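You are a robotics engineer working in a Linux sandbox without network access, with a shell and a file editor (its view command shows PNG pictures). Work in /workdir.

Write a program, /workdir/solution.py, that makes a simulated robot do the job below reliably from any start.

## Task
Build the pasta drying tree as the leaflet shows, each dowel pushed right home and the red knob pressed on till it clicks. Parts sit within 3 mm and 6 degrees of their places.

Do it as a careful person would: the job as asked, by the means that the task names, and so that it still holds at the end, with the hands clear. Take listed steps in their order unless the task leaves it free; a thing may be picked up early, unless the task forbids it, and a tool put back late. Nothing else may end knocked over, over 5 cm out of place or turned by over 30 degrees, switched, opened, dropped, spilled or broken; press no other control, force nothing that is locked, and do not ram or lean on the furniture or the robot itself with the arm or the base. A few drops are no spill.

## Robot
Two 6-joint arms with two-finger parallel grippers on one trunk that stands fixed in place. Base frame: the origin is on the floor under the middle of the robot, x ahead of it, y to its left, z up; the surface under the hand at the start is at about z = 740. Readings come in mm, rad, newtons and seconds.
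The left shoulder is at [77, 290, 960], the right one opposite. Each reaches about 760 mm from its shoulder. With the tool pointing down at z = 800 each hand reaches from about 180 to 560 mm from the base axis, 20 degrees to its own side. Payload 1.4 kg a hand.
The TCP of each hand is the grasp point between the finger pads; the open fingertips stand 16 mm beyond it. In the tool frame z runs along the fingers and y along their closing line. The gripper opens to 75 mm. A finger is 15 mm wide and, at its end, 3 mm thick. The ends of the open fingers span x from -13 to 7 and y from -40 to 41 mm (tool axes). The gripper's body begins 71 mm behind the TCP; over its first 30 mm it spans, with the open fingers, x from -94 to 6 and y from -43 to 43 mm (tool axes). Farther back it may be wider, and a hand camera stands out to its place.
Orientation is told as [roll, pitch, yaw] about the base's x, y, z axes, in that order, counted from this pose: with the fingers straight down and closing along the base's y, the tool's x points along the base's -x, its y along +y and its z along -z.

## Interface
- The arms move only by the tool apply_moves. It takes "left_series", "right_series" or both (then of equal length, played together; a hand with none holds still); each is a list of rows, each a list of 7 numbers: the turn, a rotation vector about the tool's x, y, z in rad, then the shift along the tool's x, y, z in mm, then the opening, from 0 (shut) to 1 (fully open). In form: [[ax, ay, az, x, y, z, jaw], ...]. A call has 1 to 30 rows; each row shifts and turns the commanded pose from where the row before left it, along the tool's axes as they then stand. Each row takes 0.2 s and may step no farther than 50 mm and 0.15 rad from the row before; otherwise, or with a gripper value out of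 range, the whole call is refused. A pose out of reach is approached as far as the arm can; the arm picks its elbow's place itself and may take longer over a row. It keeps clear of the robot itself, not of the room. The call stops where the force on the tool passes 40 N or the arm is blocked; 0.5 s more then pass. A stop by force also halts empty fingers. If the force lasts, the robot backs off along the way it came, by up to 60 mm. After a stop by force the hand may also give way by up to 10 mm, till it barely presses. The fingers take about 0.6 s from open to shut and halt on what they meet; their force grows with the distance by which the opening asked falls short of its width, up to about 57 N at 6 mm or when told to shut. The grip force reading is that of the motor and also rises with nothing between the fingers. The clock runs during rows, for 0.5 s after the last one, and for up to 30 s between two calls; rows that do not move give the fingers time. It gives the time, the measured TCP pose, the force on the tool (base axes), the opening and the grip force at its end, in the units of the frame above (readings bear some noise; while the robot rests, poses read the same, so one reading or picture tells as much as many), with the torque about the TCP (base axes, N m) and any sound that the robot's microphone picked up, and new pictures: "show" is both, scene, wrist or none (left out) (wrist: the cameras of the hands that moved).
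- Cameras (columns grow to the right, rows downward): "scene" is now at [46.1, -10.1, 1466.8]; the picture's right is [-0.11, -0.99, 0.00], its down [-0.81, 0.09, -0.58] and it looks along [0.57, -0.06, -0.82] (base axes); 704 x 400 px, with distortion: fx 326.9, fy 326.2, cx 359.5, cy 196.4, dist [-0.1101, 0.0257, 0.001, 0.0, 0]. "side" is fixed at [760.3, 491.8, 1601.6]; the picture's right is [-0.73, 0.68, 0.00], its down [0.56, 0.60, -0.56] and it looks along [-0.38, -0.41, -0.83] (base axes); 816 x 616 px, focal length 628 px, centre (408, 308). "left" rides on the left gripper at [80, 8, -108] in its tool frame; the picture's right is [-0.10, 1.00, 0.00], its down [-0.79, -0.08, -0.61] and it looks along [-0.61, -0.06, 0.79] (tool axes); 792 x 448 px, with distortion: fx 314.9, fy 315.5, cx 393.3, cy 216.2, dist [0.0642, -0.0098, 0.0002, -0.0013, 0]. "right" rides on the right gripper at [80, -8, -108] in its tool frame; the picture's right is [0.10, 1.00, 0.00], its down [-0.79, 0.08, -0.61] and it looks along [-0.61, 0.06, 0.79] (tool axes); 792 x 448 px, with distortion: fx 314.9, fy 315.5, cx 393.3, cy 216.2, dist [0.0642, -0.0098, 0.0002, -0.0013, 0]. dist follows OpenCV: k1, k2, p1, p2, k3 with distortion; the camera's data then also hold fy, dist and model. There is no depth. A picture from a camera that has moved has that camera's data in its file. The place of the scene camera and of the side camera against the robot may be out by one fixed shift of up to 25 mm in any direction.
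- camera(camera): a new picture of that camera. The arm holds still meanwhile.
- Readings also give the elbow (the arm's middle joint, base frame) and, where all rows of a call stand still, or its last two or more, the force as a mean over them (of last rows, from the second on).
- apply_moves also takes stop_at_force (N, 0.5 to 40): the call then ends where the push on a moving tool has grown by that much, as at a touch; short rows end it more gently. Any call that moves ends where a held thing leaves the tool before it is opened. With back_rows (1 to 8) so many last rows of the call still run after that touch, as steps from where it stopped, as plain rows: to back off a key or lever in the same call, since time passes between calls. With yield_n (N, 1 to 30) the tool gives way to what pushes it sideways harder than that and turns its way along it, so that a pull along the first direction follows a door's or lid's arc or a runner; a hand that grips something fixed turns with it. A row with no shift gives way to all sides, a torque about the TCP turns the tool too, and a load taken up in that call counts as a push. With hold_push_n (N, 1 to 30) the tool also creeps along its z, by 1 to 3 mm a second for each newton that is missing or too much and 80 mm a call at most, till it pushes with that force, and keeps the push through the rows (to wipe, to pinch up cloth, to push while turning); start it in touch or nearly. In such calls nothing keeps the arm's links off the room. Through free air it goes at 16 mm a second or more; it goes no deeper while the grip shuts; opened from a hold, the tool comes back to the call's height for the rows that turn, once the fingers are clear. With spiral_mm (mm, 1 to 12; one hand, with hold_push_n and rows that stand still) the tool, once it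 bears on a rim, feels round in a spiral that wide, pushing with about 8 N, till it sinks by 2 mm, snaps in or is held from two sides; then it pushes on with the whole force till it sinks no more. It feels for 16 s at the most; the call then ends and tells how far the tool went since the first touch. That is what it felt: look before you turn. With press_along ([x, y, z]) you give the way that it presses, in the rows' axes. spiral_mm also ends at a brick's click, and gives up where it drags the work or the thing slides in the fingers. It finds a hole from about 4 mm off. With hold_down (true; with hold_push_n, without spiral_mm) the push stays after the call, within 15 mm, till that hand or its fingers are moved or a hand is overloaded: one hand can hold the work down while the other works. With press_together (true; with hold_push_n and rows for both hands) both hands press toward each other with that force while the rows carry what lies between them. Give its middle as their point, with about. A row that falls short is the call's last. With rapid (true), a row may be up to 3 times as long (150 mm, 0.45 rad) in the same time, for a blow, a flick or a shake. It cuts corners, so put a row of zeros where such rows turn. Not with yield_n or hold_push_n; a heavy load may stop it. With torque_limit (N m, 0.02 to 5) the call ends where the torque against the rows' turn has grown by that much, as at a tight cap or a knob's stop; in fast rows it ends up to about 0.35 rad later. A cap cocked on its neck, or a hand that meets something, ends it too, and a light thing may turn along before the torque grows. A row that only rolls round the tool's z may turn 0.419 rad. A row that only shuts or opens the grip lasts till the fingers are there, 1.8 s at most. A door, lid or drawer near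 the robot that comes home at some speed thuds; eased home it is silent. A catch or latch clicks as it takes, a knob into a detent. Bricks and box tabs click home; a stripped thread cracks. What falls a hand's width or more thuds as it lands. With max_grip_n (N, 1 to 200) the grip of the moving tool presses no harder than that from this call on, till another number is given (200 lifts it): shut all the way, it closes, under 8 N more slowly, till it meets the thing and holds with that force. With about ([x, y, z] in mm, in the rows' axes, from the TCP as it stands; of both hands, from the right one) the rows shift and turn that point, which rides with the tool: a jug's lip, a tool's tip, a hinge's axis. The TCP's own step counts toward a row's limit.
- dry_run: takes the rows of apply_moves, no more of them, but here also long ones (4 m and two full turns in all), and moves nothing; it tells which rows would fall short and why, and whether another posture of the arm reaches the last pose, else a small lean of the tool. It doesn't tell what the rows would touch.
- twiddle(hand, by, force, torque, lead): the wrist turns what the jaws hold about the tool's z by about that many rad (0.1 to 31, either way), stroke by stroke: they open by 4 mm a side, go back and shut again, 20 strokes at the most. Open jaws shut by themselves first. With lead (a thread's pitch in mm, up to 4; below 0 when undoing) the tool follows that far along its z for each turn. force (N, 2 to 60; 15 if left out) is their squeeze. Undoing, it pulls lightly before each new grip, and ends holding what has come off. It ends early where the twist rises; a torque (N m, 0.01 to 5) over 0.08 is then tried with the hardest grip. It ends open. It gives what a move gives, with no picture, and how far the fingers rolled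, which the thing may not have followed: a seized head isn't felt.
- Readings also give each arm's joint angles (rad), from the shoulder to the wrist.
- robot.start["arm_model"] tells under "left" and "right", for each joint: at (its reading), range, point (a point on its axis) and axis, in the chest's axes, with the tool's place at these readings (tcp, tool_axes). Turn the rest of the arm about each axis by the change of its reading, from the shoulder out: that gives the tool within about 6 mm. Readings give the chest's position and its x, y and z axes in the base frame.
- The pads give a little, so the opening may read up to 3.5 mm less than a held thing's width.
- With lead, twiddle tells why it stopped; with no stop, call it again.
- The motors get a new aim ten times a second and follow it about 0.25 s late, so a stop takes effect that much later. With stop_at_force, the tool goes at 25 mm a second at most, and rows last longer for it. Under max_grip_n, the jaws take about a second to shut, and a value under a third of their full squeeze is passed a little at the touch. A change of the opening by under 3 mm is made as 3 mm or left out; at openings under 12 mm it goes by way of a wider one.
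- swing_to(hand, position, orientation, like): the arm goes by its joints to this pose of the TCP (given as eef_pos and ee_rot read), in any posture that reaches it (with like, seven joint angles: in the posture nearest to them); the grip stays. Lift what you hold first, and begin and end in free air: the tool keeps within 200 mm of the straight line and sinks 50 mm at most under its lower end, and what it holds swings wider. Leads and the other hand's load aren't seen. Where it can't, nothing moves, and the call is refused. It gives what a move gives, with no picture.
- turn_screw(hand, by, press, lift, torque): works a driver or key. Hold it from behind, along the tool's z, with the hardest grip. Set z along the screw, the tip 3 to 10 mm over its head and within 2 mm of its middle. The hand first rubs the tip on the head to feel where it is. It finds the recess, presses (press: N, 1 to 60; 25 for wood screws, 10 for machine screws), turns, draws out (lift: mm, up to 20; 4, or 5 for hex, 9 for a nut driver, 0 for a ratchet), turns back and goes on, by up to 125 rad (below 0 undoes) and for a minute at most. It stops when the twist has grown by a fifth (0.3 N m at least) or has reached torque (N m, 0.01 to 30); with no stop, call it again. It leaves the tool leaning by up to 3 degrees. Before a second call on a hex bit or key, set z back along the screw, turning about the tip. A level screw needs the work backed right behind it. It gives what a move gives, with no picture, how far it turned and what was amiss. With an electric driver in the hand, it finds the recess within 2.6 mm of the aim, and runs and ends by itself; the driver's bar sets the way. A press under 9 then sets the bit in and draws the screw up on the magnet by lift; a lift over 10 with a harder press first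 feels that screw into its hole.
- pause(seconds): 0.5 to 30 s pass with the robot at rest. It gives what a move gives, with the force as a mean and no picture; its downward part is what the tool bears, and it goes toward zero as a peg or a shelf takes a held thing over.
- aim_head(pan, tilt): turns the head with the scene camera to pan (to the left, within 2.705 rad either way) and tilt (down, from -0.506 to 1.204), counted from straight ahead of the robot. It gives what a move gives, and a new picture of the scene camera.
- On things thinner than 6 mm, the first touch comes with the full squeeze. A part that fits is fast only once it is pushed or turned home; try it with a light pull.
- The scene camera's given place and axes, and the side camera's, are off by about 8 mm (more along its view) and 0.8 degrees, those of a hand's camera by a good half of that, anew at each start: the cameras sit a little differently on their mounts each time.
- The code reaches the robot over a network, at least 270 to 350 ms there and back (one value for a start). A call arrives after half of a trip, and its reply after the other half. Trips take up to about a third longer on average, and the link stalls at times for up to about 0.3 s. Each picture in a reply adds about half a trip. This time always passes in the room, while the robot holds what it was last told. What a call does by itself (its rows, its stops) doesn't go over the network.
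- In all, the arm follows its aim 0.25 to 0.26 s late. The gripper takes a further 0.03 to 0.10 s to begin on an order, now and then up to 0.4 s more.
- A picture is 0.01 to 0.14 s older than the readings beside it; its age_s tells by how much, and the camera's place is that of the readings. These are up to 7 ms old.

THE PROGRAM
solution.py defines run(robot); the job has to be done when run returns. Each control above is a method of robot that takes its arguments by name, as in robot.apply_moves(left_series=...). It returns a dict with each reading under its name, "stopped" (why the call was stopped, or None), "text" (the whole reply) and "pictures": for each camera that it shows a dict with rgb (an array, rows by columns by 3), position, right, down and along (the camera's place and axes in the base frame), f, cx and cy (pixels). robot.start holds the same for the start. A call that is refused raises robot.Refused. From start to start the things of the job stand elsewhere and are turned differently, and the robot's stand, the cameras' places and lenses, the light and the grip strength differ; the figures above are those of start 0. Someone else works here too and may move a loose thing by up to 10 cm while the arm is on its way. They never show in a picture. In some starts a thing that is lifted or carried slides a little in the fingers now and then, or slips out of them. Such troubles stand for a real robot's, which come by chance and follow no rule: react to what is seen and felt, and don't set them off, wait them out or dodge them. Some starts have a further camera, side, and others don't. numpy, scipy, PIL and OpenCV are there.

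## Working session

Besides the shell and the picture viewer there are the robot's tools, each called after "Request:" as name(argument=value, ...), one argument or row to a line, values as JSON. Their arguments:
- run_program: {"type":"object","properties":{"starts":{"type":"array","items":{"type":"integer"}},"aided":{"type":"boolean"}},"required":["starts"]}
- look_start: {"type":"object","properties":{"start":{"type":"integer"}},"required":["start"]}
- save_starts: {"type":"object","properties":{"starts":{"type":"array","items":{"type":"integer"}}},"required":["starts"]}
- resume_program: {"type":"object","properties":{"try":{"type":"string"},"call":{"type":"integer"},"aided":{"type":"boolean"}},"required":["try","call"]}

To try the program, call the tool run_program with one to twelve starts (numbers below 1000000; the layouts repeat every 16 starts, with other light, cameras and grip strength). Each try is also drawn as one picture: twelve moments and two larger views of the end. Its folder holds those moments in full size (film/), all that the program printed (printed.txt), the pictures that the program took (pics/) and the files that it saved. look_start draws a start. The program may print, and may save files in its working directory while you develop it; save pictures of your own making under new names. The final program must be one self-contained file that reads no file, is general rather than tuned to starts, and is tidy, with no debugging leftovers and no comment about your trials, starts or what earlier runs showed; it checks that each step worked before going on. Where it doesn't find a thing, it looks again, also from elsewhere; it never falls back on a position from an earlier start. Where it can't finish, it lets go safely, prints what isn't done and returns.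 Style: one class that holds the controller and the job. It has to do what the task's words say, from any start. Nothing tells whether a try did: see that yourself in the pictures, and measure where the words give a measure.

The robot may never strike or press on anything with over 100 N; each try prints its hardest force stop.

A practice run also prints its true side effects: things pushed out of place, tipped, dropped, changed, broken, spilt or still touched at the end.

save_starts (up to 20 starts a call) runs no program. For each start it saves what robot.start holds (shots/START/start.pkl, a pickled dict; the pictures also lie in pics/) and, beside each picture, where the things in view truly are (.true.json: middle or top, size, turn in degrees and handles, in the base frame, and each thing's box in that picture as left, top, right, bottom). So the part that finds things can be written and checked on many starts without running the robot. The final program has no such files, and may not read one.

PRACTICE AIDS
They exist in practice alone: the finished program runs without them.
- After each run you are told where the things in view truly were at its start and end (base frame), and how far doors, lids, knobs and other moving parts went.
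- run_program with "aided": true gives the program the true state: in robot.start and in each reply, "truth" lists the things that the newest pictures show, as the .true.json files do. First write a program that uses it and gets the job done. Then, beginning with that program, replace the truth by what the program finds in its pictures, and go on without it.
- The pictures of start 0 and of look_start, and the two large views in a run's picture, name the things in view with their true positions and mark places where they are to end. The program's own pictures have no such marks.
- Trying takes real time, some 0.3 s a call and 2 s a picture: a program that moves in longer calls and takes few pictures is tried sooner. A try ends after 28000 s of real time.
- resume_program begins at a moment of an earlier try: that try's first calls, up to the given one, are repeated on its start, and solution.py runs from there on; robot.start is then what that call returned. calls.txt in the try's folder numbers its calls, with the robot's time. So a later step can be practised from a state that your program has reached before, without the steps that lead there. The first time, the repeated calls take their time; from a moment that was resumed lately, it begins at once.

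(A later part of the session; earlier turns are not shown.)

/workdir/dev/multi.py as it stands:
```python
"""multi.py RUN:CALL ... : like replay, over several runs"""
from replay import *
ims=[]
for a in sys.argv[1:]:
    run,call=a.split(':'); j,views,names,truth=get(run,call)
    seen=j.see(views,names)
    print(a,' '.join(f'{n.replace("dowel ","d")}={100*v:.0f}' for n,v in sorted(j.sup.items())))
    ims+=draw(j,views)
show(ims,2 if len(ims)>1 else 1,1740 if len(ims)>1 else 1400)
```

Request:
run_program(
  starts=[0,1,2,3,4,5,7,8,10,11,12,13],
  aided=true,
)

```text
start 0: the program ran to its end; ended at 637 s after 310 calls; force stops 0; side effects: none; picture: runs/041_start0/film.png
truly, at the start (base frame, mm): pegged foot bar middle [366.0, -9.0, 768.0], turned 108.0 degrees; cross bar middle [535.0, -22.0, 755.0], turned -167.0 degrees; plain post middle [387.0, -403.0, 800.0], turned 62.0 degrees; drilled post middle [453.0, -247.0, 828.0], turned -32.0 degrees; dowel middle [279.0, 247.0, 761.0], turned -74.0 degrees; dowel middle [317.0, 259.0, 761.0], turned -74.0 degrees; dowel middle [356.0, 270.0, 761.0], turned -74.0 degrees; dowel middle [394.0, 281.0, 761.0], turned -74.0 degrees; dowel middle [433.0, 292.0, 761.0], turned -74.0 degrees; dowel middle [471.0, 304.0, 761.0], turned -74.0 degrees; dowel middle [509.0, 315.0, 761.0], turned -74.0 degrees; dowel middle [548.0, 326.0, 761.0], turned -74.0 degrees; top knob middle [312.0, -445.0, 758.0], turned -168.0 degrees; dowel rest middle [413.0, 287.0, 751.0], turned -74.0 degrees
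truly, at the end (base frame, mm): pegged foot bar middle [393.0, -56.0, 768.0], turned 81.0 degrees; cross bar middle [393.0, -56.0, 755.0], turned -99.0 degrees; plain post middle [393.0, -56.0, 830.0], turned 81.0 degrees; drilled post middle [393.0, -56.0, 953.0], turned -98.0 degrees; dowel middle [279.0, 247.0, 761.0], turned -74.0 degrees; dowel middle [317.0, 259.0, 761.0], turned -74.0 degrees; dowel middle [356.0, 270.0, 761.0], turned -74.0 degrees; dowel middle [394.0, 281.0, 761.0], turned -74.0 degrees; dowel middle [433.0, 292.0, 761.0], turned -74.0 degrees; dowel middle [471.0, 304.0, 761.0], turned -74.0 degrees; dowel middle [509.0, 315.0, 761.0], turned -74.0 degrees; dowel middle [548.0, 326.0, 761.0], turned -74.0 degrees; top knob middle [393.0, -56.0, 1049.0], turned 4.0 degrees; dowel rest middle [413.0, 287.0, 751.0], turned -74.0 degrees
Trouble with shake: test drop
Trouble with the foot bar: test drop
Trouble with the cross bar: test drop

start 1: the program ran to its end; ended at 583 s after 243 calls; force stops 0; side effects: none; picture: runs/041_start1/film.png
truly, at the start (base frame, mm): pegged foot bar middle [466.0, 67.0, 768.0], turned -33.0 degrees; cross bar middle [467.0, -266.0, 755.0], turned -76.0 degrees; plain post middle [271.0, -322.0, 800.0], turned 74.0 degrees; drilled post middle [354.0, -466.0, 828.0], turned 68.0 degrees; dowel middle [291.0, 371.0, 761.0], turned -91.0 degrees; dowel middle [331.0, 371.0, 761.0], turned -91.0 degrees; dowel middle [371.0, 370.0, 761.0], turned -91.0 degrees; dowel middle [411.0, 370.0, 761.0], turned -91.0 degrees; dowel middle [451.0, 369.0, 761.0], turned -91.0 degrees; dowel middle [491.0, 369.0, 761.0], turned -91.0 degrees; dowel middle [531.0, 368.0, 761.0],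 turned -91.0 degrees; dowel middle [571.0, 368.0, 761.0], turned -91.0 degrees; top knob middle [452.0, -373.0, 758.0], turned 156.0 degrees; dowel rest middle [431.0, 370.0, 751.0], turned -91.0 degrees
truly, at the end (base frame, mm): pegged foot bar middle [392.0, -54.0, 768.0], turned -2.0 degrees; cross bar middle [392.0, -54.0, 755.0], turned -2.0 degrees; plain post middle [392.0, -155.0, 790.0], turned 179.0 degrees; drilled post middle [354.0, -466.0, 828.0], turned 68.0 degrees; dowel middle [291.0, 371.0, 761.0], turned -91.0 degrees; dowel middle [331.0, 371.0, 761.0], turned -91.0 degrees; dowel middle [371.0, 370.0, 761.0], turned -91.0 degrees; dowel middle [411.0, 370.0, 761.0], turned -91.0 degrees; dowel middle [451.0, 369.0, 761.0], turned -91.0 degrees; dowel middle [491.0, 369.0, 761.0], turned -91.0 degrees; dowel middle [531.0, 368.0, 761.0], turned -91.0 degrees; dowel middle [571.0, 368.0, 761.0], turned -91.0 degrees; top knob middle [438.0, -382.0, 758.0], turned 167.0 degrees; dowel rest middle [431.0, 370.0, 751.0], turned -91.0 degrees
Trouble with shake: test drop
Trouble with the foot bar: test drop
Trouble with the cross bar: test drop
Trouble with the plain post: the plain post has slipped out
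Trouble with the plain post: the plain post is not where it was
Trouble with the plain post: the plain post is not where it was
Trouble with the plain post: the plain post is not where it was
Trouble with the plain post: the plain post is not where it was
Trouble with the plain post: the plain post is not where it was
Not done: the plain post, the drilled post, the knob.

start 2: the program ran to its end; ended at 199 s after 71 calls; force stops 0; side effects: none; picture: runs/041_start2/film.png
truly, at the start (base frame, mm): pegged foot bar middle [437.0, -69.0, 768.0], turned -46.0 degrees; cross bar middle [250.0, -438.0, 755.0], turned 145.0 degrees; plain post middle [260.0, 64.0, 800.0], turned 20.0 degrees; drilled post middle [299.0, -237.0, 828.0], turned 173.0 degrees; dowel middle [211.0, 246.0, 761.0], turned -94.0 degrees; dowel middle [251.0, 243.0, 761.0], turned -94.0 degrees; dowel middle [291.0, 241.0, 761.0], turned -94.0 degrees; dowel middle [330.0, 238.0, 761.0], turned -94.0 degrees; dowel middle [370.0, 235.0, 761.0], turned -94.0 degrees; dowel middle [410.0, 232.0, 761.0], turned -94.0 degrees; dowel middle [450.0, 229.0, 761.0], turned -94.0 degrees; dowel middle [490.0, 226.0, 761.0], turned -94.0 degrees; top knob middle [213.0, -96.0, 758.0], turned 90.0 degrees; dowel rest middle [350.0, 236.0, 751.0], turned -94.0 degrees
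truly, at the end (base frame, mm): pegged foot bar middle [437.0, -69.0, 768.0], turned -46.0 degrees; cross bar middle [250.0, -438.0, 755.0], turned 145.0 degrees; plain post middle [260.0, 64.0, 800.0], turned 20.0 degrees; drilled post middle [299.0, -237.0, 828.0], turned 173.0 degrees; dowel middle [211.0, 246.0, 761.0], turned -94.0 degrees; dowel middle [251.0, 243.0, 761.0], turned -94.0 degrees; dowel middle [291.0, 241.0, 761.0], turned -94.0 degrees; dowel middle [330.0, 238.0, 761.0], turned -94.0 degrees; dowel middle [370.0, 235.0, 761.0], turned -94.0 degrees; dowel middle [410.0, 232.0, 761.0], turned -94.0 degrees; dowel middle [450.0, 229.0, 761.0], turned -94.0 degrees; dowel middle [490.0, 226.0, 761.0], turned -94.0 degrees; top knob middle [384.0, -180.0, 755.0], turned 125.0 degrees; dowel rest middle [350.0, 236.0, 751.0], turned -94.0 degrees
Trouble with shake: test drop
Trouble with the foot bar: no hand reaches the knob
Trouble with the foot bar: no hand reaches the knob
Trouble with the foot bar: no hand reaches the knob
Trouble with the foot bar: no hand reaches the knob
Trouble with the foot bar: no hand reaches the knob
Trouble with the foot bar: no hand reaches the knob
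Not done: the foot bar, the cross bar, the plain post, the drilled post, the knob.

start 3: the program ran to its end; ended at 226 s after 88 calls; force stops 0; side effects: none; picture: runs/041_start3/film.png
truly, at the start (base frame, mm): pegged foot bar middle [566.0, -100.0, 768.0], turned 171.0 degrees; cross bar middle [499.0, -200.0, 755.0], turned -93.0 degrees; plain post middle [534.0, -441.0, 800.0], turned 28.0 degrees; drilled post middle [440.0, -300.0, 828.0], turned -176.0 degrees; dowel middle [398.0, 262.0, 761.0], turned -118.0 degrees; dowel middle [434.0, 243.0, 761.0], turned -118.0 degrees; dowel middle [469.0, 224.0, 761.0], turned -118.0 degrees; dowel middle [504.0, 206.0, 761.0], turned -118.0 degrees; dowel middle [540.0, 187.0, 761.0], turned -118.0 degrees; dowel middle [575.0, 168.0, 761.0], turned -118.0 degrees; dowel middle [610.0, 149.0, 761.0], turned -118.0 degrees; dowel middle [645.0, 130.0, 761.0], turned -118.0 degrees; top knob middle [343.0, -54.0, 758.0], turned -114.0 degrees; dowel rest middle [522.0, 196.0, 751.0], turned -118.0 degrees
truly, at the end (base frame, mm): 
Trouble with shake: test drop
Trouble with the foot bar: the fingers missed the knob
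Trouble with the foot bar: no hand reaches the knob
Trouble with the foot bar: no hand reaches the knob
Trouble with the foot bar: no hand reaches the knob
Trouble with the foot bar: no hand reaches the knob
Trouble with the foot bar: no hand reaches the knob
Not done: the foot bar, the cross bar, the plain post, the drilled post, the knob.

start 4: the program ran to its end; ended at 473 s after 215 calls; force stops 0; side effects: dt cross is still touched; picture: runs/041_start4/film.png
truly, at the start (base frame, mm): pegged foot bar middle [643.0, -41.0, 768.0], turned 90.0 degrees; cross bar middle [238.0, 52.0, 755.0], turned -178.0 degrees; plain post middle [414.0, -80.0, 800.0], turned 30.0 degrees; drilled post middle [319.0, -350.0, 828.0], turned -95.0 degrees; dowel middle [216.0, 374.0, 761.0], turned -96.0 degrees; dowel middle [256.0, 370.0, 761.0], turned -96.0 degrees; dowel middle [295.0, 366.0, 761.0], turned -96.0 degrees; dowel middle [335.0, 362.0, 761.0], turned -96.0 degrees; dowel middle [375.0, 358.0, 761.0], turned -96.0 degrees; dowel middle [415.0, 354.0, 761.0], turned -96.0 degrees; dowel middle [455.0, 350.0, 761.0], turned -96.0 degrees; dowel middle [494.0, 346.0, 761.0], turned -96.0 degrees; top knob middle [301.0, -256.0, 758.0], turned -10.0 degrees; dowel rest middle [355.0, 360.0, 751.0], turned -96.0 degrees
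truly, at the end (base frame, mm): pegged foot bar middle [429.0, -60.0, 768.0], turned 130.0 degrees; cross bar middle [302.0, 1.0, 799.0], turned 137.0 degrees; plain post middle [435.0, -284.0, 800.0], turned 0.0 degrees; drilled post middle [319.0, -350.0, 828.0], turned -95.0 degrees; dowel middle [216.0, 374.0, 761.0], turned -96.0 degrees; dowel middle [256.0, 370.0, 761.0], turned -96.0 degrees; dowel middle [295.0, 366.0, 761.0], turned -96.0 degrees; dowel middle [335.0, 362.0, 761.0], turned -96.0 degrees; dowel middle [375.0, 358.0, 761.0], turned -96.0 degrees; dowel middle [415.0, 354.0, 761.0], turned -96.0 degrees; dowel middle [455.0, 350.0, 761.0], turned -96.0 degrees; dowel middle [494.0, 346.0, 761.0], turned -96.0 degrees; top knob middle [437.0, -406.0, 758.0], turned -41.0 degrees; dowel rest middle [355.0, 360.0, 751.0], turned -96.0 degrees
Trouble with shake: test drop
Trouble with the foot bar: test drop
Trouble with the cross bar: test drop
Trouble with the cross bar: the cross bar is not where it was
Trouble with the cross bar: the robot cut a move short
Trouble with the cross bar: the robot cut a move short
Trouble with the cross bar: the robot cut a move short
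Trouble with the cross bar: the robot cut a move short
Not done: the cross bar, the plain post, the drilled post, the knob.
Trouble with clearing the hands: the robot cut a move short
Trouble with clearing the hands: the robot cut a move short
Trouble with clearing the hands: the robot cut a move short

start 5: the program ran to its end; ended at 263 s after 120 calls; force stops 0; side effects: none; picture: runs/041_start5/film.png
truly, at the start (base frame, mm): pegged foot bar middle [428.0, -106.0, 768.0], turned -83.0 degrees; cross bar middle [473.0, -514.0, 755.0], turned -83.0 degrees; plain post middle [284.0, -148.0, 800.0], turned 38.0 degrees; drilled post middle [519.0, -66.0, 828.0], turned -115.0 degrees; dowel middle [252.0, 282.0, 761.0], turned -90.0 degrees; dowel middle [292.0, 282.0, 761.0], turned -90.0 degrees; dowel middle [332.0, 282.0, 761.0], turned -90.0 degrees; dowel middle [372.0, 283.0, 761.0], turned -90.0 degrees; dowel middle [412.0, 283.0, 761.0], turned -90.0 degrees; dowel middle [452.0, 283.0, 761.0], turned -90.0 degrees; dowel middle [492.0, 284.0, 761.0], turned -90.0 degrees; dowel middle [532.0, 284.0, 761.0], turned -90.0 degrees; top knob middle [230.0, -371.0, 758.0], turned -88.0 degrees; dowel rest middle [392.0, 283.0, 751.0], turned -90.0 degrees; leaflet middle [703.0, 183.0, 873.0], turned -101.0 degrees
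truly, at the end (base frame, mm): pegged foot bar middle [428.0, -106.0, 768.0], turned -83.0 degrees; cross bar middle [473.0, -514.0, 755.0], turned -83.0 degrees; plain post middle [384.0, -290.0, 800.0], turned 0.0 degrees; drilled post middle [475.0, -350.0, 828.0], turned -150.0 degrees; dowel middle [252.0, 282.0, 761.0], turned -90.0 degrees; dowel middle [292.0, 282.0, 761.0], turned -90.0 degrees; dowel middle [332.0, 282.0, 761.0], turned -90.0 degrees; dowel middle [372.0, 283.0, 761.0], turned -90.0 degrees; dowel middle [412.0, 283.0, 761.0], turned -90.0 degrees; dowel middle [452.0, 283.0, 761.0], turned -90.0 degrees; dowel middle [492.0, 284.0, 761.0], turned -90.0 degrees; dowel middle [532.0, 284.0, 761.0], turned -90.0 degrees; top knob middle [356.0, -357.0, 755.0], turned -79.0 degrees; dowel rest middle [392.0, 283.0, 751.0], turned -90.0 degrees
Trouble with shake: test drop
Trouble with the foot bar: no hand reaches the knob
Trouble with the foot bar: no hand reaches the knob
Trouble with the foot bar: no hand reaches the knob
Trouble with the foot bar: no hand reaches the knob
Trouble with the foot bar: no hand reaches the knob
Trouble with the foot bar: no hand reaches the knob
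Not done: the foot bar, the cross bar, the plain post, the drilled post, the knob.

start 7: the program ran to its end; ended at 708 s after 346 calls; force stops 0; side effects: none; picture: runs/041_start7/film.png
truly, at the start (base frame, mm): pegged foot bar middle [445.0, 172.0, 768.0], turned -161.0 degrees; cross bar middle [511.0, -222.0, 755.0], turned -117.0 degrees; plain post middle [289.0, 24.0, 800.0], turned -126.0 degrees; drilled post middle [236.0, -247.0, 828.0], turned -137.0 degrees; dowel middle [233.0, 371.0, 761.0], turned -94.0 degrees; dowel middle [272.0, 368.0, 761.0], turned -94.0 degrees; dowel middle [312.0, 366.0, 761.0], turned -94.0 degrees; dowel middle [352.0, 363.0, 761.0], turned -94.0 degrees; dowel middle [392.0, 360.0, 761.0], turned -94.0 degrees; dowel middle [432.0, 358.0, 761.0], turned -94.0 degrees; dowel middle [472.0, 355.0, 761.0], turned -94.0 degrees; dowel middle [512.0, 353.0, 761.0], turned -94.0 degrees; top knob middle [360.0, -371.0, 758.0], turned 38.0 degrees; dowel rest middle [372.0, 362.0, 751.0], turned -94.0 degrees
truly, at the end (base frame, mm): pegged foot bar middle [393.0, -53.0, 768.0], turned 171.0 degrees; cross bar middle [393.0, -53.0, 755.0], turned -9.0 degrees; plain post middle [393.0, -53.0, 830.0], turned 171.0 degrees; drilled post middle [393.0, -53.0, 953.0], turned 172.0 degrees; dowel middle [233.0, 371.0, 761.0], turned -94.0 degrees; dowel middle [272.0, 368.0, 761.0], turned -94.0 degrees; dowel middle [312.0, 366.0, 761.0], turned -94.0 degrees; dowel middle [352.0, 363.0, 761.0], turned -94.0 degrees; dowel middle [392.0, 360.0, 761.0], turned -94.0 degrees; dowel middle [432.0, 358.0, 761.0], turned -94.0 degrees; dowel middle [472.0, 355.0, 761.0], turned -94.0 degrees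; dowel middle [512.0, 353.0, 761.0], turned -94.0 degrees; top knob middle [393.0, -53.0, 1049.0], turned 177.0 degrees; dowel rest middle [372.0, 362.0, 751.0], turned -94.0 degrees
Trouble with shake: test drop
Trouble with the foot bar: the foot bar is not where it was
Trouble with the foot bar: test drop
Trouble with the cross bar: test drop
Trouble with the knob: stopped in row 9 (right hand): the held thing left the tool; the commanded pose is now the measured one

start 8: the program ran to its end; ended at 918 s after 467 calls; force stops 0; side effects: none; picture: runs/041_start8/film.png
truly, at the start (base frame, mm): pegged foot bar middle [345.0, 106.0, 768.0], turned -87.0 degrees; cross bar middle [452.0, -124.0, 755.0], turned -95.0 degrees; plain post middle [239.0, 40.0, 800.0], turned 87.0 degrees; drilled post middle [442.0, -274.0, 828.0], turned -148.0 degrees; dowel middle [254.0, 418.0, 761.0], turned -90.0 degrees; dowel middle [294.0, 418.0, 761.0], turned -90.0 degrees; dowel middle [334.0, 418.0, 761.0], turned -90.0 degrees; dowel middle [374.0, 418.0, 761.0], turned -90.0 degrees; dowel middle [414.0, 419.0, 761.0], turned -90.0 degrees; dowel middle [454.0, 419.0, 761.0], turned -90.0 degrees; dowel middle [494.0, 419.0, 761.0], turned -90.0 degrees; dowel middle [534.0, 420.0, 761.0], turned -90.0 degrees; top knob middle [222.0, -304.0, 758.0], turned -100.0 degrees; dowel rest middle [394.0, 419.0, 751.0], turned -90.0 degrees
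truly, at the end (base frame, mm): pegged foot bar middle [408.0, -55.0, 768.0], turned -169.0 degrees; cross bar middle [408.0, -55.0, 755.0], turned 11.0 degrees; plain post middle [408.0, -55.0, 830.0], turned 11.0 degrees; drilled post middle [408.0, -55.0, 953.0], turned -169.0 degrees; dowel middle [254.0, 418.0, 761.0], turned -90.0 degrees; dowel middle [294.0, 418.0, 761.0], turned -90.0 degrees; dowel middle [334.0, 418.0, 761.0], turned -90.0 degrees; dowel middle [374.0, 418.0, 761.0], turned -90.0 degrees; dowel middle [414.0, 419.0, 761.0], turned -90.0 degrees; dowel middle [454.0, 419.0, 761.0], turned -90.0 degrees; dowel middle [494.0, 419.0, 761.0], turned -90.0 degrees; dowel middle [534.0, 420.0, 761.0], turned -90.0 degrees; top knob middle [408.0, -55.0, 1049.0], turned 78.0 degrees; dowel rest middle [394.0, 419.0, 751.0], turned -90.0 degrees
Trouble with shake: test drop
Trouble with the foot bar: test drop
Trouble with the foot bar: test drop
Trouble with the cross bar: stopped in row 6 (right hand): the held thing left the tool; the commanded pose is now the measured one
Trouble with the knob: the knob does not go in

start 10: the program ran to its end; ended at 644 s after 322 calls; force stops 0; side effects: none; picture: runs/041_start10/film.png
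truly, at the start (base frame, mm): pegged foot bar middle [610.0, 108.0, 768.0], turned -162.0 degrees; cross bar middle [456.0, -114.0, 755.0], turned -153.0 degrees; plain post middle [400.0, 165.0, 800.0], turned -64.0 degrees; drilled post middle [269.0, -208.0, 828.0], turned -80.0 degrees; dowel middle [325.0, 392.0, 761.0], turned -103.0 degrees; dowel middle [364.0, 382.0, 761.0], turned -103.0 degrees; dowel middle [403.0, 373.0, 761.0], turned -103.0 degrees; dowel middle [442.0, 364.0, 761.0], turned -103.0 degrees; dowel middle [481.0, 355.0, 761.0], turned -103.0 degrees; dowel middle [520.0, 345.0, 761.0], turned -103.0 degrees; dowel middle [559.0, 336.0, 761.0], turned -103.0 degrees; dowel middle [597.0, 327.0, 761.0], turned -103.0 degrees; top knob middle [364.0, -323.0, 758.0], turned -161.0 degrees; dowel rest middle [461.0, 359.0, 751.0], turned -103.0 degrees
truly, at the end (base frame, mm): pegged foot bar middle [402.0, -63.0, 768.0], turned -151.0 degrees; cross bar middle [402.0, -63.0, 755.0], turned -151.0 degrees; plain post middle [402.0, -63.0, 830.0], turned -151.0 degrees; drilled post middle [401.0, -63.0, 953.0], turned -151.0 degrees; dowel middle [325.0, 392.0, 761.0], turned -103.0 degrees; dowel middle [364.0, 382.0, 761.0], turned -103.0 degrees; dowel middle [403.0, 373.0, 761.0], turned -103.0 degrees; dowel middle [442.0, 364.0, 761.0], turned -103.0 degrees; dowel middle [481.0, 355.0, 761.0], turned -103.0 degrees; dowel middle [520.0, 345.0, 761.0], turned -103.0 degrees; dowel middle [559.0, 336.0, 761.0], turned -103.0 degrees; dowel middle [597.0, 327.0, 761.0], turned -103.0 degrees; top knob middle [401.0, -63.0, 1049.0], turned -7.0 degrees; dowel rest middle [461.0, 359.0, 751.0], turned -103.0 degrees; ribbed roller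 middle [287.0, -785.0, 766.0], turned -90.0 degrees; smooth roller middle [352.0, -785.0, 766.0], turned -90.0 degrees
Trouble with shake: test drop
Trouble with the foot bar: test drop
Trouble with the foot bar: test drop

start 11: the program ran to its end; ended at 1194 s after 667 calls; force stops 0; side effects: none; picture: runs/041_start11/film.png
truly, at the start (base frame, mm): pegged foot bar middle [585.0, -194.0, 768.0], turned -6.0 degrees; cross bar middle [304.0, -257.0, 755.0], turned -171.0 degrees; plain post middle [407.0, -93.0, 800.0], turned 93.0 degrees; drilled post middle [565.0, -70.0, 828.0], turned -4.0 degrees; dowel middle [335.0, 422.0, 761.0], turned -110.0 degrees; dowel middle [372.0, 409.0, 761.0], turned -110.0 degrees; dowel middle [410.0, 395.0, 761.0], turned -110.0 degrees; dowel middle [447.0, 381.0, 761.0], turned -110.0 degrees; dowel middle [485.0, 368.0, 761.0], turned -110.0 degrees; dowel middle [523.0, 354.0, 761.0], turned -110.0 degrees; dowel middle [560.0, 340.0, 761.0], turned -110.0 degrees; dowel middle [598.0, 327.0, 761.0], turned -110.0 degrees; top knob middle [431.0, -295.0, 758.0], turned 6.0 degrees; dowel rest middle [466.0, 374.0, 751.0], turned -110.0 degrees
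truly, at the end (base frame, mm): pegged foot bar middle [410.0, -61.0, 768.0], turned -20.0 degrees; cross bar middle [410.0, -61.0, 755.0], turned 160.0 degrees; plain post middle [410.0, -61.0, 830.0], turned 160.0 degrees; drilled post middle [410.0, -60.0, 953.0], turned -20.0 degrees; dowel middle [335.0, 422.0, 761.0], turned -110.0 degrees; dowel middle [372.0, 409.0, 761.0], turned -110.0 degrees; dowel middle [410.0, 395.0, 761.0], turned -110.0 degrees; dowel middle [447.0, 381.0, 761.0], turned -110.0 degrees; dowel middle [485.0, 368.0, 761.0], turned -110.0 degrees; dowel middle [523.0, 354.0, 761.0], turned -110.0 degrees; dowel middle [560.0, 340.0, 761.0], turned -110.0 degrees; dowel middle [598.0, 327.0, 761.0], turned -110.0 degrees; top knob middle [251.0, 74.0, 755.0], turned 169.0 degrees; dowel rest middle [466.0, 374.0, 751.0], turned -110.0 degrees
Trouble with shake: test drop
Trouble with the foot bar: test drop
Trouble with the foot bar: the foot bar is not where it was
Trouble with the cross bar: test drop
Trouble with the knob: the knob does not go in
Trouble with the knob: the knob does not go in
Trouble with the knob: the fingers missed the knob
Trouble with the knob: the knob does not go in
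Trouble with the knob: the fingers missed the knob
Trouble with the knob: the knob is not where it was
Not done: the knob.

start 12: the program ran to its end; ended at 672 s after 330 calls; force stops 0; side effects: none; picture: runs/041_start12/film.png
truly, at the start (base frame, mm): pegged foot bar middle [382.0, 135.0, 768.0], turned 135.0 degrees; cross bar middle [582.0, -138.0, 755.0], turned 176.0 degrees; plain post middle [240.0, -167.0, 800.0], turned -77.0 degrees; drilled post middle [303.0, -93.0, 828.0], turned -100.0 degrees; dowel middle [278.0, 427.0, 761.0], turned -104.0 degrees; dowel middle [317.0, 417.0, 761.0], turned -104.0 degrees; dowel middle [356.0, 407.0, 761.0], turned -104.0 degrees; dowel middle [395.0, 398.0, 761.0], turned -104.0 degrees; dowel middle [433.0, 388.0, 761.0], turned -104.0 degrees; dowel middle [472.0, 378.0, 761.0], turned -104.0 degrees; dowel middle [511.0, 368.0, 761.0], turned -104.0 degrees; dowel middle [550.0, 358.0, 761.0], turned -104.0 degrees; top knob middle [411.0, -214.0, 758.0], turned -150.0 degrees; dowel rest middle [414.0, 393.0, 751.0], turned -104.0 degrees; leaflet middle [715.0, 295.0, 873.0], turned -93.0 degrees
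truly, at the end (base frame, mm): pegged foot bar middle [391.0, -67.0, 768.0], turned 130.0 degrees; cross bar middle [391.0, -67.0, 755.0], turned 130.0 degrees; plain post middle [391.0, -67.0, 830.0], turned -50.0 degrees; drilled post middle [390.0, -67.0, 953.0], turned -50.0 degrees; dowel middle [278.0, 427.0, 761.0], turned -104.0 degrees; dowel middle [317.0, 417.0, 761.0], turned -104.0 degrees; dowel middle [356.0, 407.0, 761.0], turned -104.0 degrees; dowel middle [395.0, 398.0, 761.0], turned -104.0 degrees; dowel middle [433.0, 388.0, 761.0], turned -104.0 degrees; dowel middle [472.0, 378.0, 761.0], turned -104.0 degrees; dowel middle [511.0, 368.0, 761.0], turned -104.0 degrees; dowel middle [550.0, 358.0, 761.0], turned -104.0 degrees; top knob middle [390.0, -67.0, 1049.0], turned 161.0 degrees; dowel rest middle [414.0, 393.0, 751.0], turned -104.0 degrees
Trouble with shake: test drop
Trouble with the foot bar: the foot bar is not where it was
Trouble with the foot bar: test drop
Trouble with the cross bar: test drop

start 13: the program ran to its end; ended at 788 s after 386 calls; force stops 0; side effects: none; picture: runs/041_start13/film.png
truly, at the start (base frame, mm): pegged foot bar middle [446.0, 132.0, 768.0], turned -158.0 degrees; cross bar middle [232.0, 102.0, 755.0], turned -172.0 degrees; plain post middle [350.0, -288.0, 800.0], turned 79.0 degrees; drilled post middle [421.0, -121.0, 828.0], turned 178.0 degrees; dowel middle [239.0, 438.0, 761.0], turned -85.0 degrees; dowel middle [279.0, 442.0, 761.0], turned -85.0 degrees; dowel middle [319.0, 446.0, 761.0], turned -85.0 degrees; dowel middle [359.0, 449.0, 761.0], turned -85.0 degrees; dowel middle [398.0, 453.0, 761.0], turned -85.0 degrees; dowel middle [438.0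, 457.0, 761.0], turned -85.0 degrees; dowel middle [478.0, 460.0, 761.0], turned -85.0 degrees; dowel middle [518.0, 464.0, 761.0], turned -85.0 degrees; top knob middle [279.0, -185.0, 758.0], turned -66.0 degrees; dowel rest middle [378.0, 451.0, 751.0], turned -85.0 degrees
truly, at the end (base frame, mm): pegged foot bar middle [396.0, -63.0, 768.0], turned -151.0 degrees; cross bar middle [396.0, -63.0, 755.0], turned -151.0 degrees; plain post middle [396.0, -63.0, 830.0], turned 29.0 degrees; drilled post middle [396.0, -63.0, 953.0], turned -151.0 degrees; dowel middle [239.0, 438.0, 761.0], turned -85.0 degrees; dowel middle [279.0, 442.0, 761.0], turned -85.0 degrees; dowel middle [319.0, 446.0, 761.0], turned -85.0 degrees; dowel middle [359.0, 449.0, 761.0], turned -85.0 degrees; dowel middle [398.0, 453.0, 761.0], turned -85.0 degrees; dowel middle [438.0, 457.0, 761.0], turned -85.0 degrees; dowel middle [478.0, 460.0, 761.0], turned -85.0 degrees; dowel middle [518.0, 464.0, 761.0], turned -85.0 degrees; top knob middle [396.0, -63.0, 1049.0], turned -52.0 degrees; dowel rest middle [378.0, 451.0, 751.0], turned -85.0 degrees; ribbed roller middle [237.0, -835.0, 766.0], turned -90.0 degrees; smooth roller middle [302.0, -835.0, 766.0], turned -90.0 degrees
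Trouble with shake: test drop
Trouble with the foot bar: the right arm finds no free way
Trouble with the foot bar: test drop
Trouble with the cross bar: test drop
```

```bash
cd /workdir/runs; for s in 1 2 3 4 5 8 11; do echo == $s; grep -E 'FAIL|GRIP|DROP|INSPECTED' 041_start$s/notes.txt | sed -E 's/RuntimeError//; s/ < .*//' | cut -c1-170 | awk '!seen[substr($0,index($0,"]"))]++' | head -n 26; done
```

```text
== 1
[15 38s] GRIP knob right p20 [-2.  0. 26.] cost 0.2
[27 62s] DROP knob [ 437. -381.  805.] 0.0
[27 62s] FAIL shake ('test drop') travel:2131
[36 80s] INSPECTED knob [ 439. -376.  760.] [0. 0. 1.] 32 [([438.0, -382.0, 758.0], 167.0, 0)]
[38 86s] GRIP foot left p6 [ 1. -0. 51.] cost 0.2
[52 111s] DROP foot [432.  -8. 837.] 0.0
[52 111s] FAIL the foot bar ('test drop') travel:2131
[60 131s] INSPECTED knob [ 440. -378.  760.] [ 0. -0.  1.] -59 [([438.0, -382.0, 758.0], 167.0, 0)]
[62 137s] INSPECTED foot [475.  78. 755.] [ 0. -0.  1.] -56 [([468.0, 75.0, 768.0], -34.0, 0)]
[90 190s] GRIP cross right p0 [  0. -46.  23.] cost 1.7
[104 212s] DROP cross [ 498. -130.  865.] 0.0
[104 212s] FAIL the cross bar ('test drop') travel:2131
[112 232s] INSPECTED cross [ 472. -221.  755.] [ 0. -0.  1.] -81 [([468.0, -222.0, 755.0], -64.0, 0)]
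[114 236s] INSPECTED knob [ 440. -382.  760.] [ 0. -0.  1.] -18 [([438.0, -382.0, 758.0], 167.0, 0)]
[116 241s] INSPECTED foot [398. -62. 755.] [-0. -0.  1.] -114 [([396.0, -64.0, 768.0], 1.0, 0)]
[159 320s] GRIP plain right p8 [ 0.  0. 68.] cost 0.5
[171 353s] FAIL the plain post ('the plain post has slipped out') check_load:1490
[182 381s] INSPECTED knob [ 440. -383.  760.] [ 0. -0.  1.] -5 [([438.0, -382.0, 758.0], 167.0, 0)]
[189 404s] FAIL the plain post ('the plain post is not where it was') inspect:1371
[195 424s] INSPECTED knob [ 440. -383.  760.] [ 0. -0.  1.] -18 [([438.0, -382.0, 758.0], 167.0, 0)]
[208 466s] INSPECTED knob [ 440. -383.  760.] [ 0. -0.  1.] -6 [([438.0, -382.0, 758.0], 167.0, 0)]
[221 508s] INSPECTED knob [ 440. -383.  760.] [ 0. -0.  1.] -13 [([438.0, -382.0, 758.0], 167.0, 0)]
[234 551s] INSPECTED knob [ 440. -383.  760.] [ 0. -0.  1.] -8 [([438.0, -382.0, 758.0], 167.0, 0)]
[236 555s] INSPECTED plain [290. 354. 784.] [0.01 1.   0.01] 89 [([392.0, -155.0, 790.0], 179.0, 90)]
[238 564s] INSPECTED foot [396. -53. 755.] [0. 0. 1.] 37 [([392.0, -54.0, 768.0], -2.0, 0)]
[239 564s] GRIP plain left p48 [-0. -4. 50.] cost 1.5
== 2
[15 38s] GRIP knob right p15 [ 1.  0. 26.] cost 0.9
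[27 61s] DROP knob [ 396. -228.  837.] 0.0
[27 61s] FAIL shake ('test drop') travel:2131
[35 80s] INSPECTED knob [ 388. -181.  755.] [0.71 0.69 0.15] 44 [([384.0, -180.0, 755.0], 125.0, 84)]
[37 84s] FAIL the foot bar ('no hand reaches the knob') tow:1603
[41 101s] INSPECTED knob [ 389. -182.  755.] [0.73 0.67 0.15] 43 [([384.0, -180.0, 755.0], 125.0, 84)]
[48 123s] INSPECTED knob [ 389. -182.  755.] [0.72 0.68 0.15] 43 [([384.0, -180.0, 755.0], 125.0, 84)]
[54 143s] INSPECTED knob [ 389. -182.  755.] [0.73 0.67 0.15] 42 [([384.0, -180.0, 755.0], 125.0, 84)]
[61 164s] INSPECTED knob [ 388. -183.  755.] [0.72 0.68 0.15] 43 [([384.0, -180.0, 755.0], 125.0, 84)]
== 3
[17 42s] GRIP knob right p20 [-2.  0. 26.] cost 0.2
[27 62s] DROP knob [ 515. -196.  982.] 0.0
[27 62s] FAIL shake ('test drop') travel:2131
[34 80s] INSPECTED knob [ 593. -155.  772.] [-0.01 -0.01  1.  ] -128 [([607.0, -156.0, 759.0], -110.0, 180)]
[36 83s] GRIP knob right p35 [-3.  0. 26.] cost 0.8
[45 100s] FAIL the foot bar ('the fingers missed the knob') take_hold:1479
[54 126s] INSPECTED knob [ 592. -149.  770.] [0.91 0.39 0.14] 23 [([605.0, -150.0, 760.0], -105.0, 172)]
[56 129s] FAIL the foot bar ('no hand reaches the knob') tow:1603
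[61 146s] INSPECTED knob [ 592. -149.  769.] [0.96 0.26 0.15] 15 [([605.0, -150.0, 760.0], -105.0, 172)]
[68 166s] INSPECTED knob [ 592. -149.  769.] [0.91 0.4  0.15] 24 [([605.0, -150.0, 760.0], -105.0, 172)]
[75 187s] INSPECTED knob [ 592. -149.  769.] [0.96 0.22 0.15] 13 [([605.0, -150.0, 760.0], -105.0, 172)]
[84 214s] INSPECTED knob [ 592. -149.  769.] [0.98 0.12 0.15] 7 [([605.0, -150.0, 760.0], -105.0, 172)]
== 4
[14 39s] GRIP knob right p5 [-0.  0. 26.] cost 0.4
[28 64s] DROP knob [ 333. -257.  842.] 0.0
[28 64s] FAIL shake ('test drop') travel:2131
[37 83s] INSPECTED knob [ 279. -261.  760.] [ 0. -0.  1.] -27 [([299.0, -256.0, 758.0], -11.0, 0)]
[41 93s] GRIP plain right p16 [-1.  0. 68.] cost 0.3
[61 128s] GRIP knob right p5 [-0.  0. 26.] cost 0.3
[80 165s] GRIP foot right p38 [ 0.  3. 50.] cost 1.4
[95 190s] DROP foot [582. -90. 860.] 0.0
[95 190s] FAIL the foot bar ('test drop') travel:2131
[102 208s] INSPECTED knob [ 415. -410.  760.] [ 0. -0.  1.] -43 [([437.0, -406.0, 758.0], -41.0, 0)]
[104 214s] INSPECTED foot [611. -52. 755.] [-0. -0.  1.] -98 [([628.0, -50.0, 768.0], 94.0, 0)]
[147 311s] GRIP cross right p10 [-0. 59. 23.] cost 2.4
[161 341s] DROP cross [294. -23. 844.] 0.0
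[161 341s] FAIL the cross bar ('test drop') travel:2131
[168 358s] INSPECTED knob [ 412. -422.  760.] [ 0. -0.  1.] -38 [([437.0, -406.0, 758.0], -41.0, 0)]
[170 365s] INSPECTED cross [263.  36. 755.] [ 0. -0.  1.] -19 [([278.0, 42.0, 755.0], 142.0, 0)]
[174 378s] INSPECTED foot [417. -75. 755.] [-0.  0.  1.] 100 [([429.0, -60.0, 768.0], 130.0, 0)]
[179 395s] INSPECTED cross [269.  32. 755.] [ 0. -0.  1.] -69 [([278.0, 42.0, 755.0], 142.0, 0)]
[179 395s] GRIP cross right p10 [-0. 59. 23.] cost 2.3
[197 434s] FAIL the cross bar ('the cross bar is not where it was') confirm:1411
[200 446s] FAIL the cross bar ('the robot cut a move short') send:1196
[208 459s] FAIL clearing the hands ('the robot cut a move short') send:1196
== 5
[14 38s] GRIP knob right p5 [-0.  0. 26.] cost 0.5
[26 57s] DROP knob [ 285. -385.  813.] 0.0
[26 57s] FAIL shake ('test drop') travel:2131
[33 70s] INSPECTED knob [ 361. -357.  755.] [0.98 0.11 0.15] 7 [([356.0, -357.0, 755.0], -79.0, 84)]
[37 78s] GRIP drilled right p24 [  1.  -1. 138.] cost 0.1
[61 118s] GRIP plain right p16 [-1.  0. 84.] cost 0.3
[79 149s] FAIL the foot bar ('no hand reaches the knob') tow:1603
[84 162s] INSPECTED knob [ 359. -358.  755.] [0.97 0.22 0.15] 13 [([356.0, -357.0, 755.0], -79.0, 84)]
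[92 184s] INSPECTED knob [ 359. -358.  755.] [0.96 0.22 0.15] 13 [([356.0, -357.0, 755.0], -79.0, 84)]
[100 206s] INSPECTED knob [ 358. -358.  755.] [0.96 0.22 0.15] 13 [([356.0, -357.0, 755.0], -79.0, 84)]
[108 227s] INSPECTED knob [ 358. -357.  755.] [0.97 0.21 0.15] 12 [([356.0, -357.0, 755.0], -79.0, 84)]
== 8
[14 37s] GRIP knob right p15 [ 1.  0. 26.] cost 0.9
[27 61s] DROP knob [ 252. -329.  812.] 0.0
[27 61s] FAIL shake ('test drop') travel:2131
[34 74s] INSPECTED knob [ 312. -322.  755.] [-0.99  0.06  0.15] 176 [([322.0, -316.0, 756.0], -94.0, 113)]
[36 81s] GRIP knob right p65 [ 5.  0. 24.] cost 8.9
[58 126s] GRIP cross right p10 [  0. -45.  23.] cost 1.9
[71 149s] DROP cross [ 541. -140.  863.] 0.0
[71 149s] FAIL the foot bar ('test drop') travel:2131
[78 166s] INSPECTED knob [ 371. -388.  755.] [-0.75  0.64  0.15] 139 [([385.0, -382.0, 756.0], -117.0, 113)]
[81 174s] INSPECTED cross [ 520. -128.  755.] [-0. -0.  1.] -118 [([527.0, -121.0, 755.0], -82.0, 0)]
[85 187s] GRIP foot right p6 [-1.  0. 51.] cost 0.9
[101 222s] DROP foot [398. -55. 838.] 0.0
[109 243s] INSPECTED foot [396. -32. 755.] [-0.  0.  1.] 165 [([404.0, -27.0, 768.0], -145.0, 0)]
[112 250s] INSPECTED knob [ 370. -387.  755.] [-0.85  0.51  0.15] 149 [([385.0, -382.0, 756.0], -117.0, 113)]
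[115 257s] INSPECTED cross [ 519. -129.  755.] [-0. -0.  1.] -110 [([527.0, -121.0, 755.0], -82.0, 0)]
[115 257s] GRIP foot right p2 [ 0.  0. 51.] cost 0.8
[137 289s] GRIP cross right p20 [  0. -44.  23.] cost 2.1
[146 305s] FAIL the cross bar ('stopped in row 6 (right hand): the held thing left the tool; the commanded pose is now the measured one') send:1196
[154 326s] INSPECTED foot [402. -60. 755.] [-0. -0.  1.] -115 [([410.0, -54.0, 768.0], -169.0, 0)]
[157 332s] INSPECTED knob [ 365. -386.  759.] [-0. -0.  1.] -95 [([385.0, -382.0, 756.0], -117.0, 113)]
[160 340s] INSPECTED cross [ 515. -130.  755.] [-0. -0.  1.] -147 [([523.0, -122.0, 755.0], -82.0, 0)]
[167 362s] INSPECTED cross [ 515. -130.  755.] [-0. -0.  1.] -150 [([523.0, -122.0, 755.0], -82.0, 0)]
[212 441s] GRIP plain right p8 [-1.  0. 68.] cost 0.4
[249 514s] GRIP drilled right p24 [  2.  -0. 138.] cost 0.3
[288 606s] GRIP knob right p30 [-2.  0. 26.] cost 0.2
[393 775s] FAIL the knob ('the knob does not go in') enter:1693
== 11
[14 36s] GRIP knob right p20 [-2.  0. 26.] cost 0.2
[25 54s] DROP knob [ 439. -382.  806.] 0.0
[25 54s] FAIL shake ('test drop') travel:2131
[32 69s] INSPECTED knob [ 513. -400.  755.] [ 0.81 -0.57  0.15] -35 [([513.0, -397.0, 755.0], 44.0, 84)]
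[37 77s] GRIP drilled right p32 [ -2.  -2. 137.] cost 0.2
[60 123s] GRIP plain right p8 [ 0.  1. 68.] cost 0.4
[80 159s] GRIP foot right p22 [ 2. -0. 51.] cost 0.7
[94 182s] DROP foot [426. -63. 841.] 0.0
[94 182s] FAIL the foot bar ('test drop') travel:2131
[102 202s] INSPECTED knob [ 512. -398.  755.] [ 0.74 -0.66  0.15] -42 [([513.0, -397.0, 755.0], 44.0, 84)]
[110 224s] FAIL the foot bar ('the foot bar is not where it was') inspect:1371
[115 240s] INSPECTED knob [ 511. -398.  755.] [ 0.73 -0.67  0.15] -42 [([513.0, -397.0, 755.0], 44.0, 84)]
[118 246s] INSPECTED foot [ 480. -169.  755.] [-0. -0.  1.] -169 [([488.0, -171.0, 768.0], -9.0, 0)]
[118 246s] GRIP foot right p2 [-0.  0. 51.] cost 0.4
[142 283s] GRIP cross right p0 [-0. 46. 23.] cost 1.9
[154 304s] DROP cross [352. -94. 878.] 0.0
[154 304s] FAIL the cross bar ('test drop') travel:2131
[161 324s] INSPECTED cross [ 309. -169.  772.] [-0.04 -0.12  0.99] -107 [([318.0, -170.0, 772.0], 162.0, 7)]
[164 330s] INSPECTED knob [ 510. -399.  755.] [ 0.74 -0.66  0.15] -42 [([513.0, -397.0, 755.0], 44.0, 84)]
[166 335s] INSPECTED foot [401. -59. 755.] [ 0. -0.  1.] -43 [([410.0, -61.0, 768.0], -20.0, 0)]
[167 335s] GRIP cross right p0 [  0. -46.  23.] cost 1.3
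[262 491s] GRIP drilled right p24 [ -1.  -1. 138.] cost 0.9
[299 558s] GRIP knob right p80 [-5.  0. 22.] cost 6.0
[386 699s] FAIL the knob ('the knob does not go in') enter:1693
[405 742s] INSPECTED knob [ 516. -407.  755.] [ 0.73 -0.66  0.15] -42 [([523.0, -405.0, 755.0], 43.0, 84)]
[407 747s] INSPECTED foot [401. -59. 755.] [ 0. -0.  1.] -82 [([410.0, -61.0, 768.0], -20.0, 0)]
```

```bash
cd /workdir/runs; awk '/^\[179 /{f=1} f' 041_start4/notes.txt | cut -c1-420 | head -24; cd ../dev; python3 multi.py 041_start4:185 041_start4:197 041_start1:179 041_start1:189 2>&1 | tail -5; ls ../runs/041_start4/see_01[89]* ../runs/041_start1/see_01[6789]* | xargs -n1 basename | tr '\n' ' '
```

```text
[179 395s] see l cross=100 foot=87 knob=100 plain=94  0.7s
[179 395s] see l cross=100  0.4s
[179 395s] INSPECTED cross [269.  32. 755.] [ 0. -0.  1.] -69 [([278.0, 42.0, 755.0], 142.0, 0)]
[179 395s] GRIP cross right p10 [-0. 59. 23.] cost 2.3
[182 408s] see r cross=100 d8=100 foot=98  2.4s
[184 411s] see r cross=100 foot=99  1.2s
[188 418s] miss right hand [-0.6  1.1 -1.7] [-0.  -0.2  0.1]
[189 419s] gap 49.7
[192 423s] see r foot=100  0.6s
[192 423s] refit cross 1.00 merit 88 0.2s
[197 434s] see lr d3=97 d5=95 d6=97 drilled=90 foot=94 plain=94  1.0s
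[197 434s] refit cross 0.41 merit 78 78 78 78 78 78 78 77 8.8s
[197 434s] FAIL the cross bar RuntimeError('the cross bar is not where it was') confirm:1411 < check_load:1492 < mount:1744 < add_part:1875
[197 434s] CHECKPOINT failed
[198 441s] miss cross [ 2.   0.5 75.8] [-0.  -0.1 -0.1]
[200 446s] TEXT ['right hand out of reach, approached as far as the arm can: row 5 (row 5: the arm would meet the other arm; short by 13.0 mm and 0.035 rad)']
[200 446s] FAIL the cross bar RuntimeError('the robot cut a move short') send:1196 < travel:1219 < travel:2132 < set_down:1534 < give_back:1906 < recover:1913 < <lambda>:2056
[200 446s] CHECKPOINT failed
[202 449s] TEXT ['left hand out of reach, approached as far as the arm can: row 1 (row 1: the arm would meet the other arm; short by 4.0 mm and 0.0 rad)']
[202 449s] FAIL the cross bar RuntimeError('the robot cut a move short') send:1196 < slide:1226 < withdraw:1282 < recover:1914 < <lambda>:2056
[202 449s] CHECKPOINT failed
[203 451s] miss cross [72.6 62.7 63. ] [-1.6 -4.2  0.3]
[204 453s] TEXT ['right hand out of reach, approached as far as the arm can: row 2 (row 2: the arm would meet the other arm; short by 4.0 mm and 0.017 rad)']
[204 453s] FAIL the cross bar RuntimeError('the robot cut a move short') send:1196 < travel:1219 < travel:2132 < set_down:1534 < give_back:1906 < recover:1913 < <lambda>:2056
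                                               ~~~^^^^^^^^^^
  File "/workdir/dev/replay.py", line 16, in get
    d=pickle.load(open(glob.glob(f'/workdir/runs/{run}/see_{int(n):04d}_{k}.pkl')[0],'rb'))
                       ~~~~~~~~~~~~~~~~~~~~~~~~~~~~~~~~~~~~~~~~~~~~~~~~~~~~~~~~~~^^^
IndexError: list index out of range
see_0162_1.pkl see_0164_1.pkl see_0169_1.pkl see_0176_1.pkl see_0176_2.pkl see_0179_1.pkl see_0179_2.pkl see_0182_1.pkl see_0182_2.pkl see_0185_1.pkl see_0189_1.pkl see_0192_1.pkl see_0192_2.pkl see_0195_1.pkl see_0195_2.pkl see_0198_1.pkl see_0182_1.pkl see_0184_1.pkl see_0192_1.pkl see_0197_1.pkl 
```

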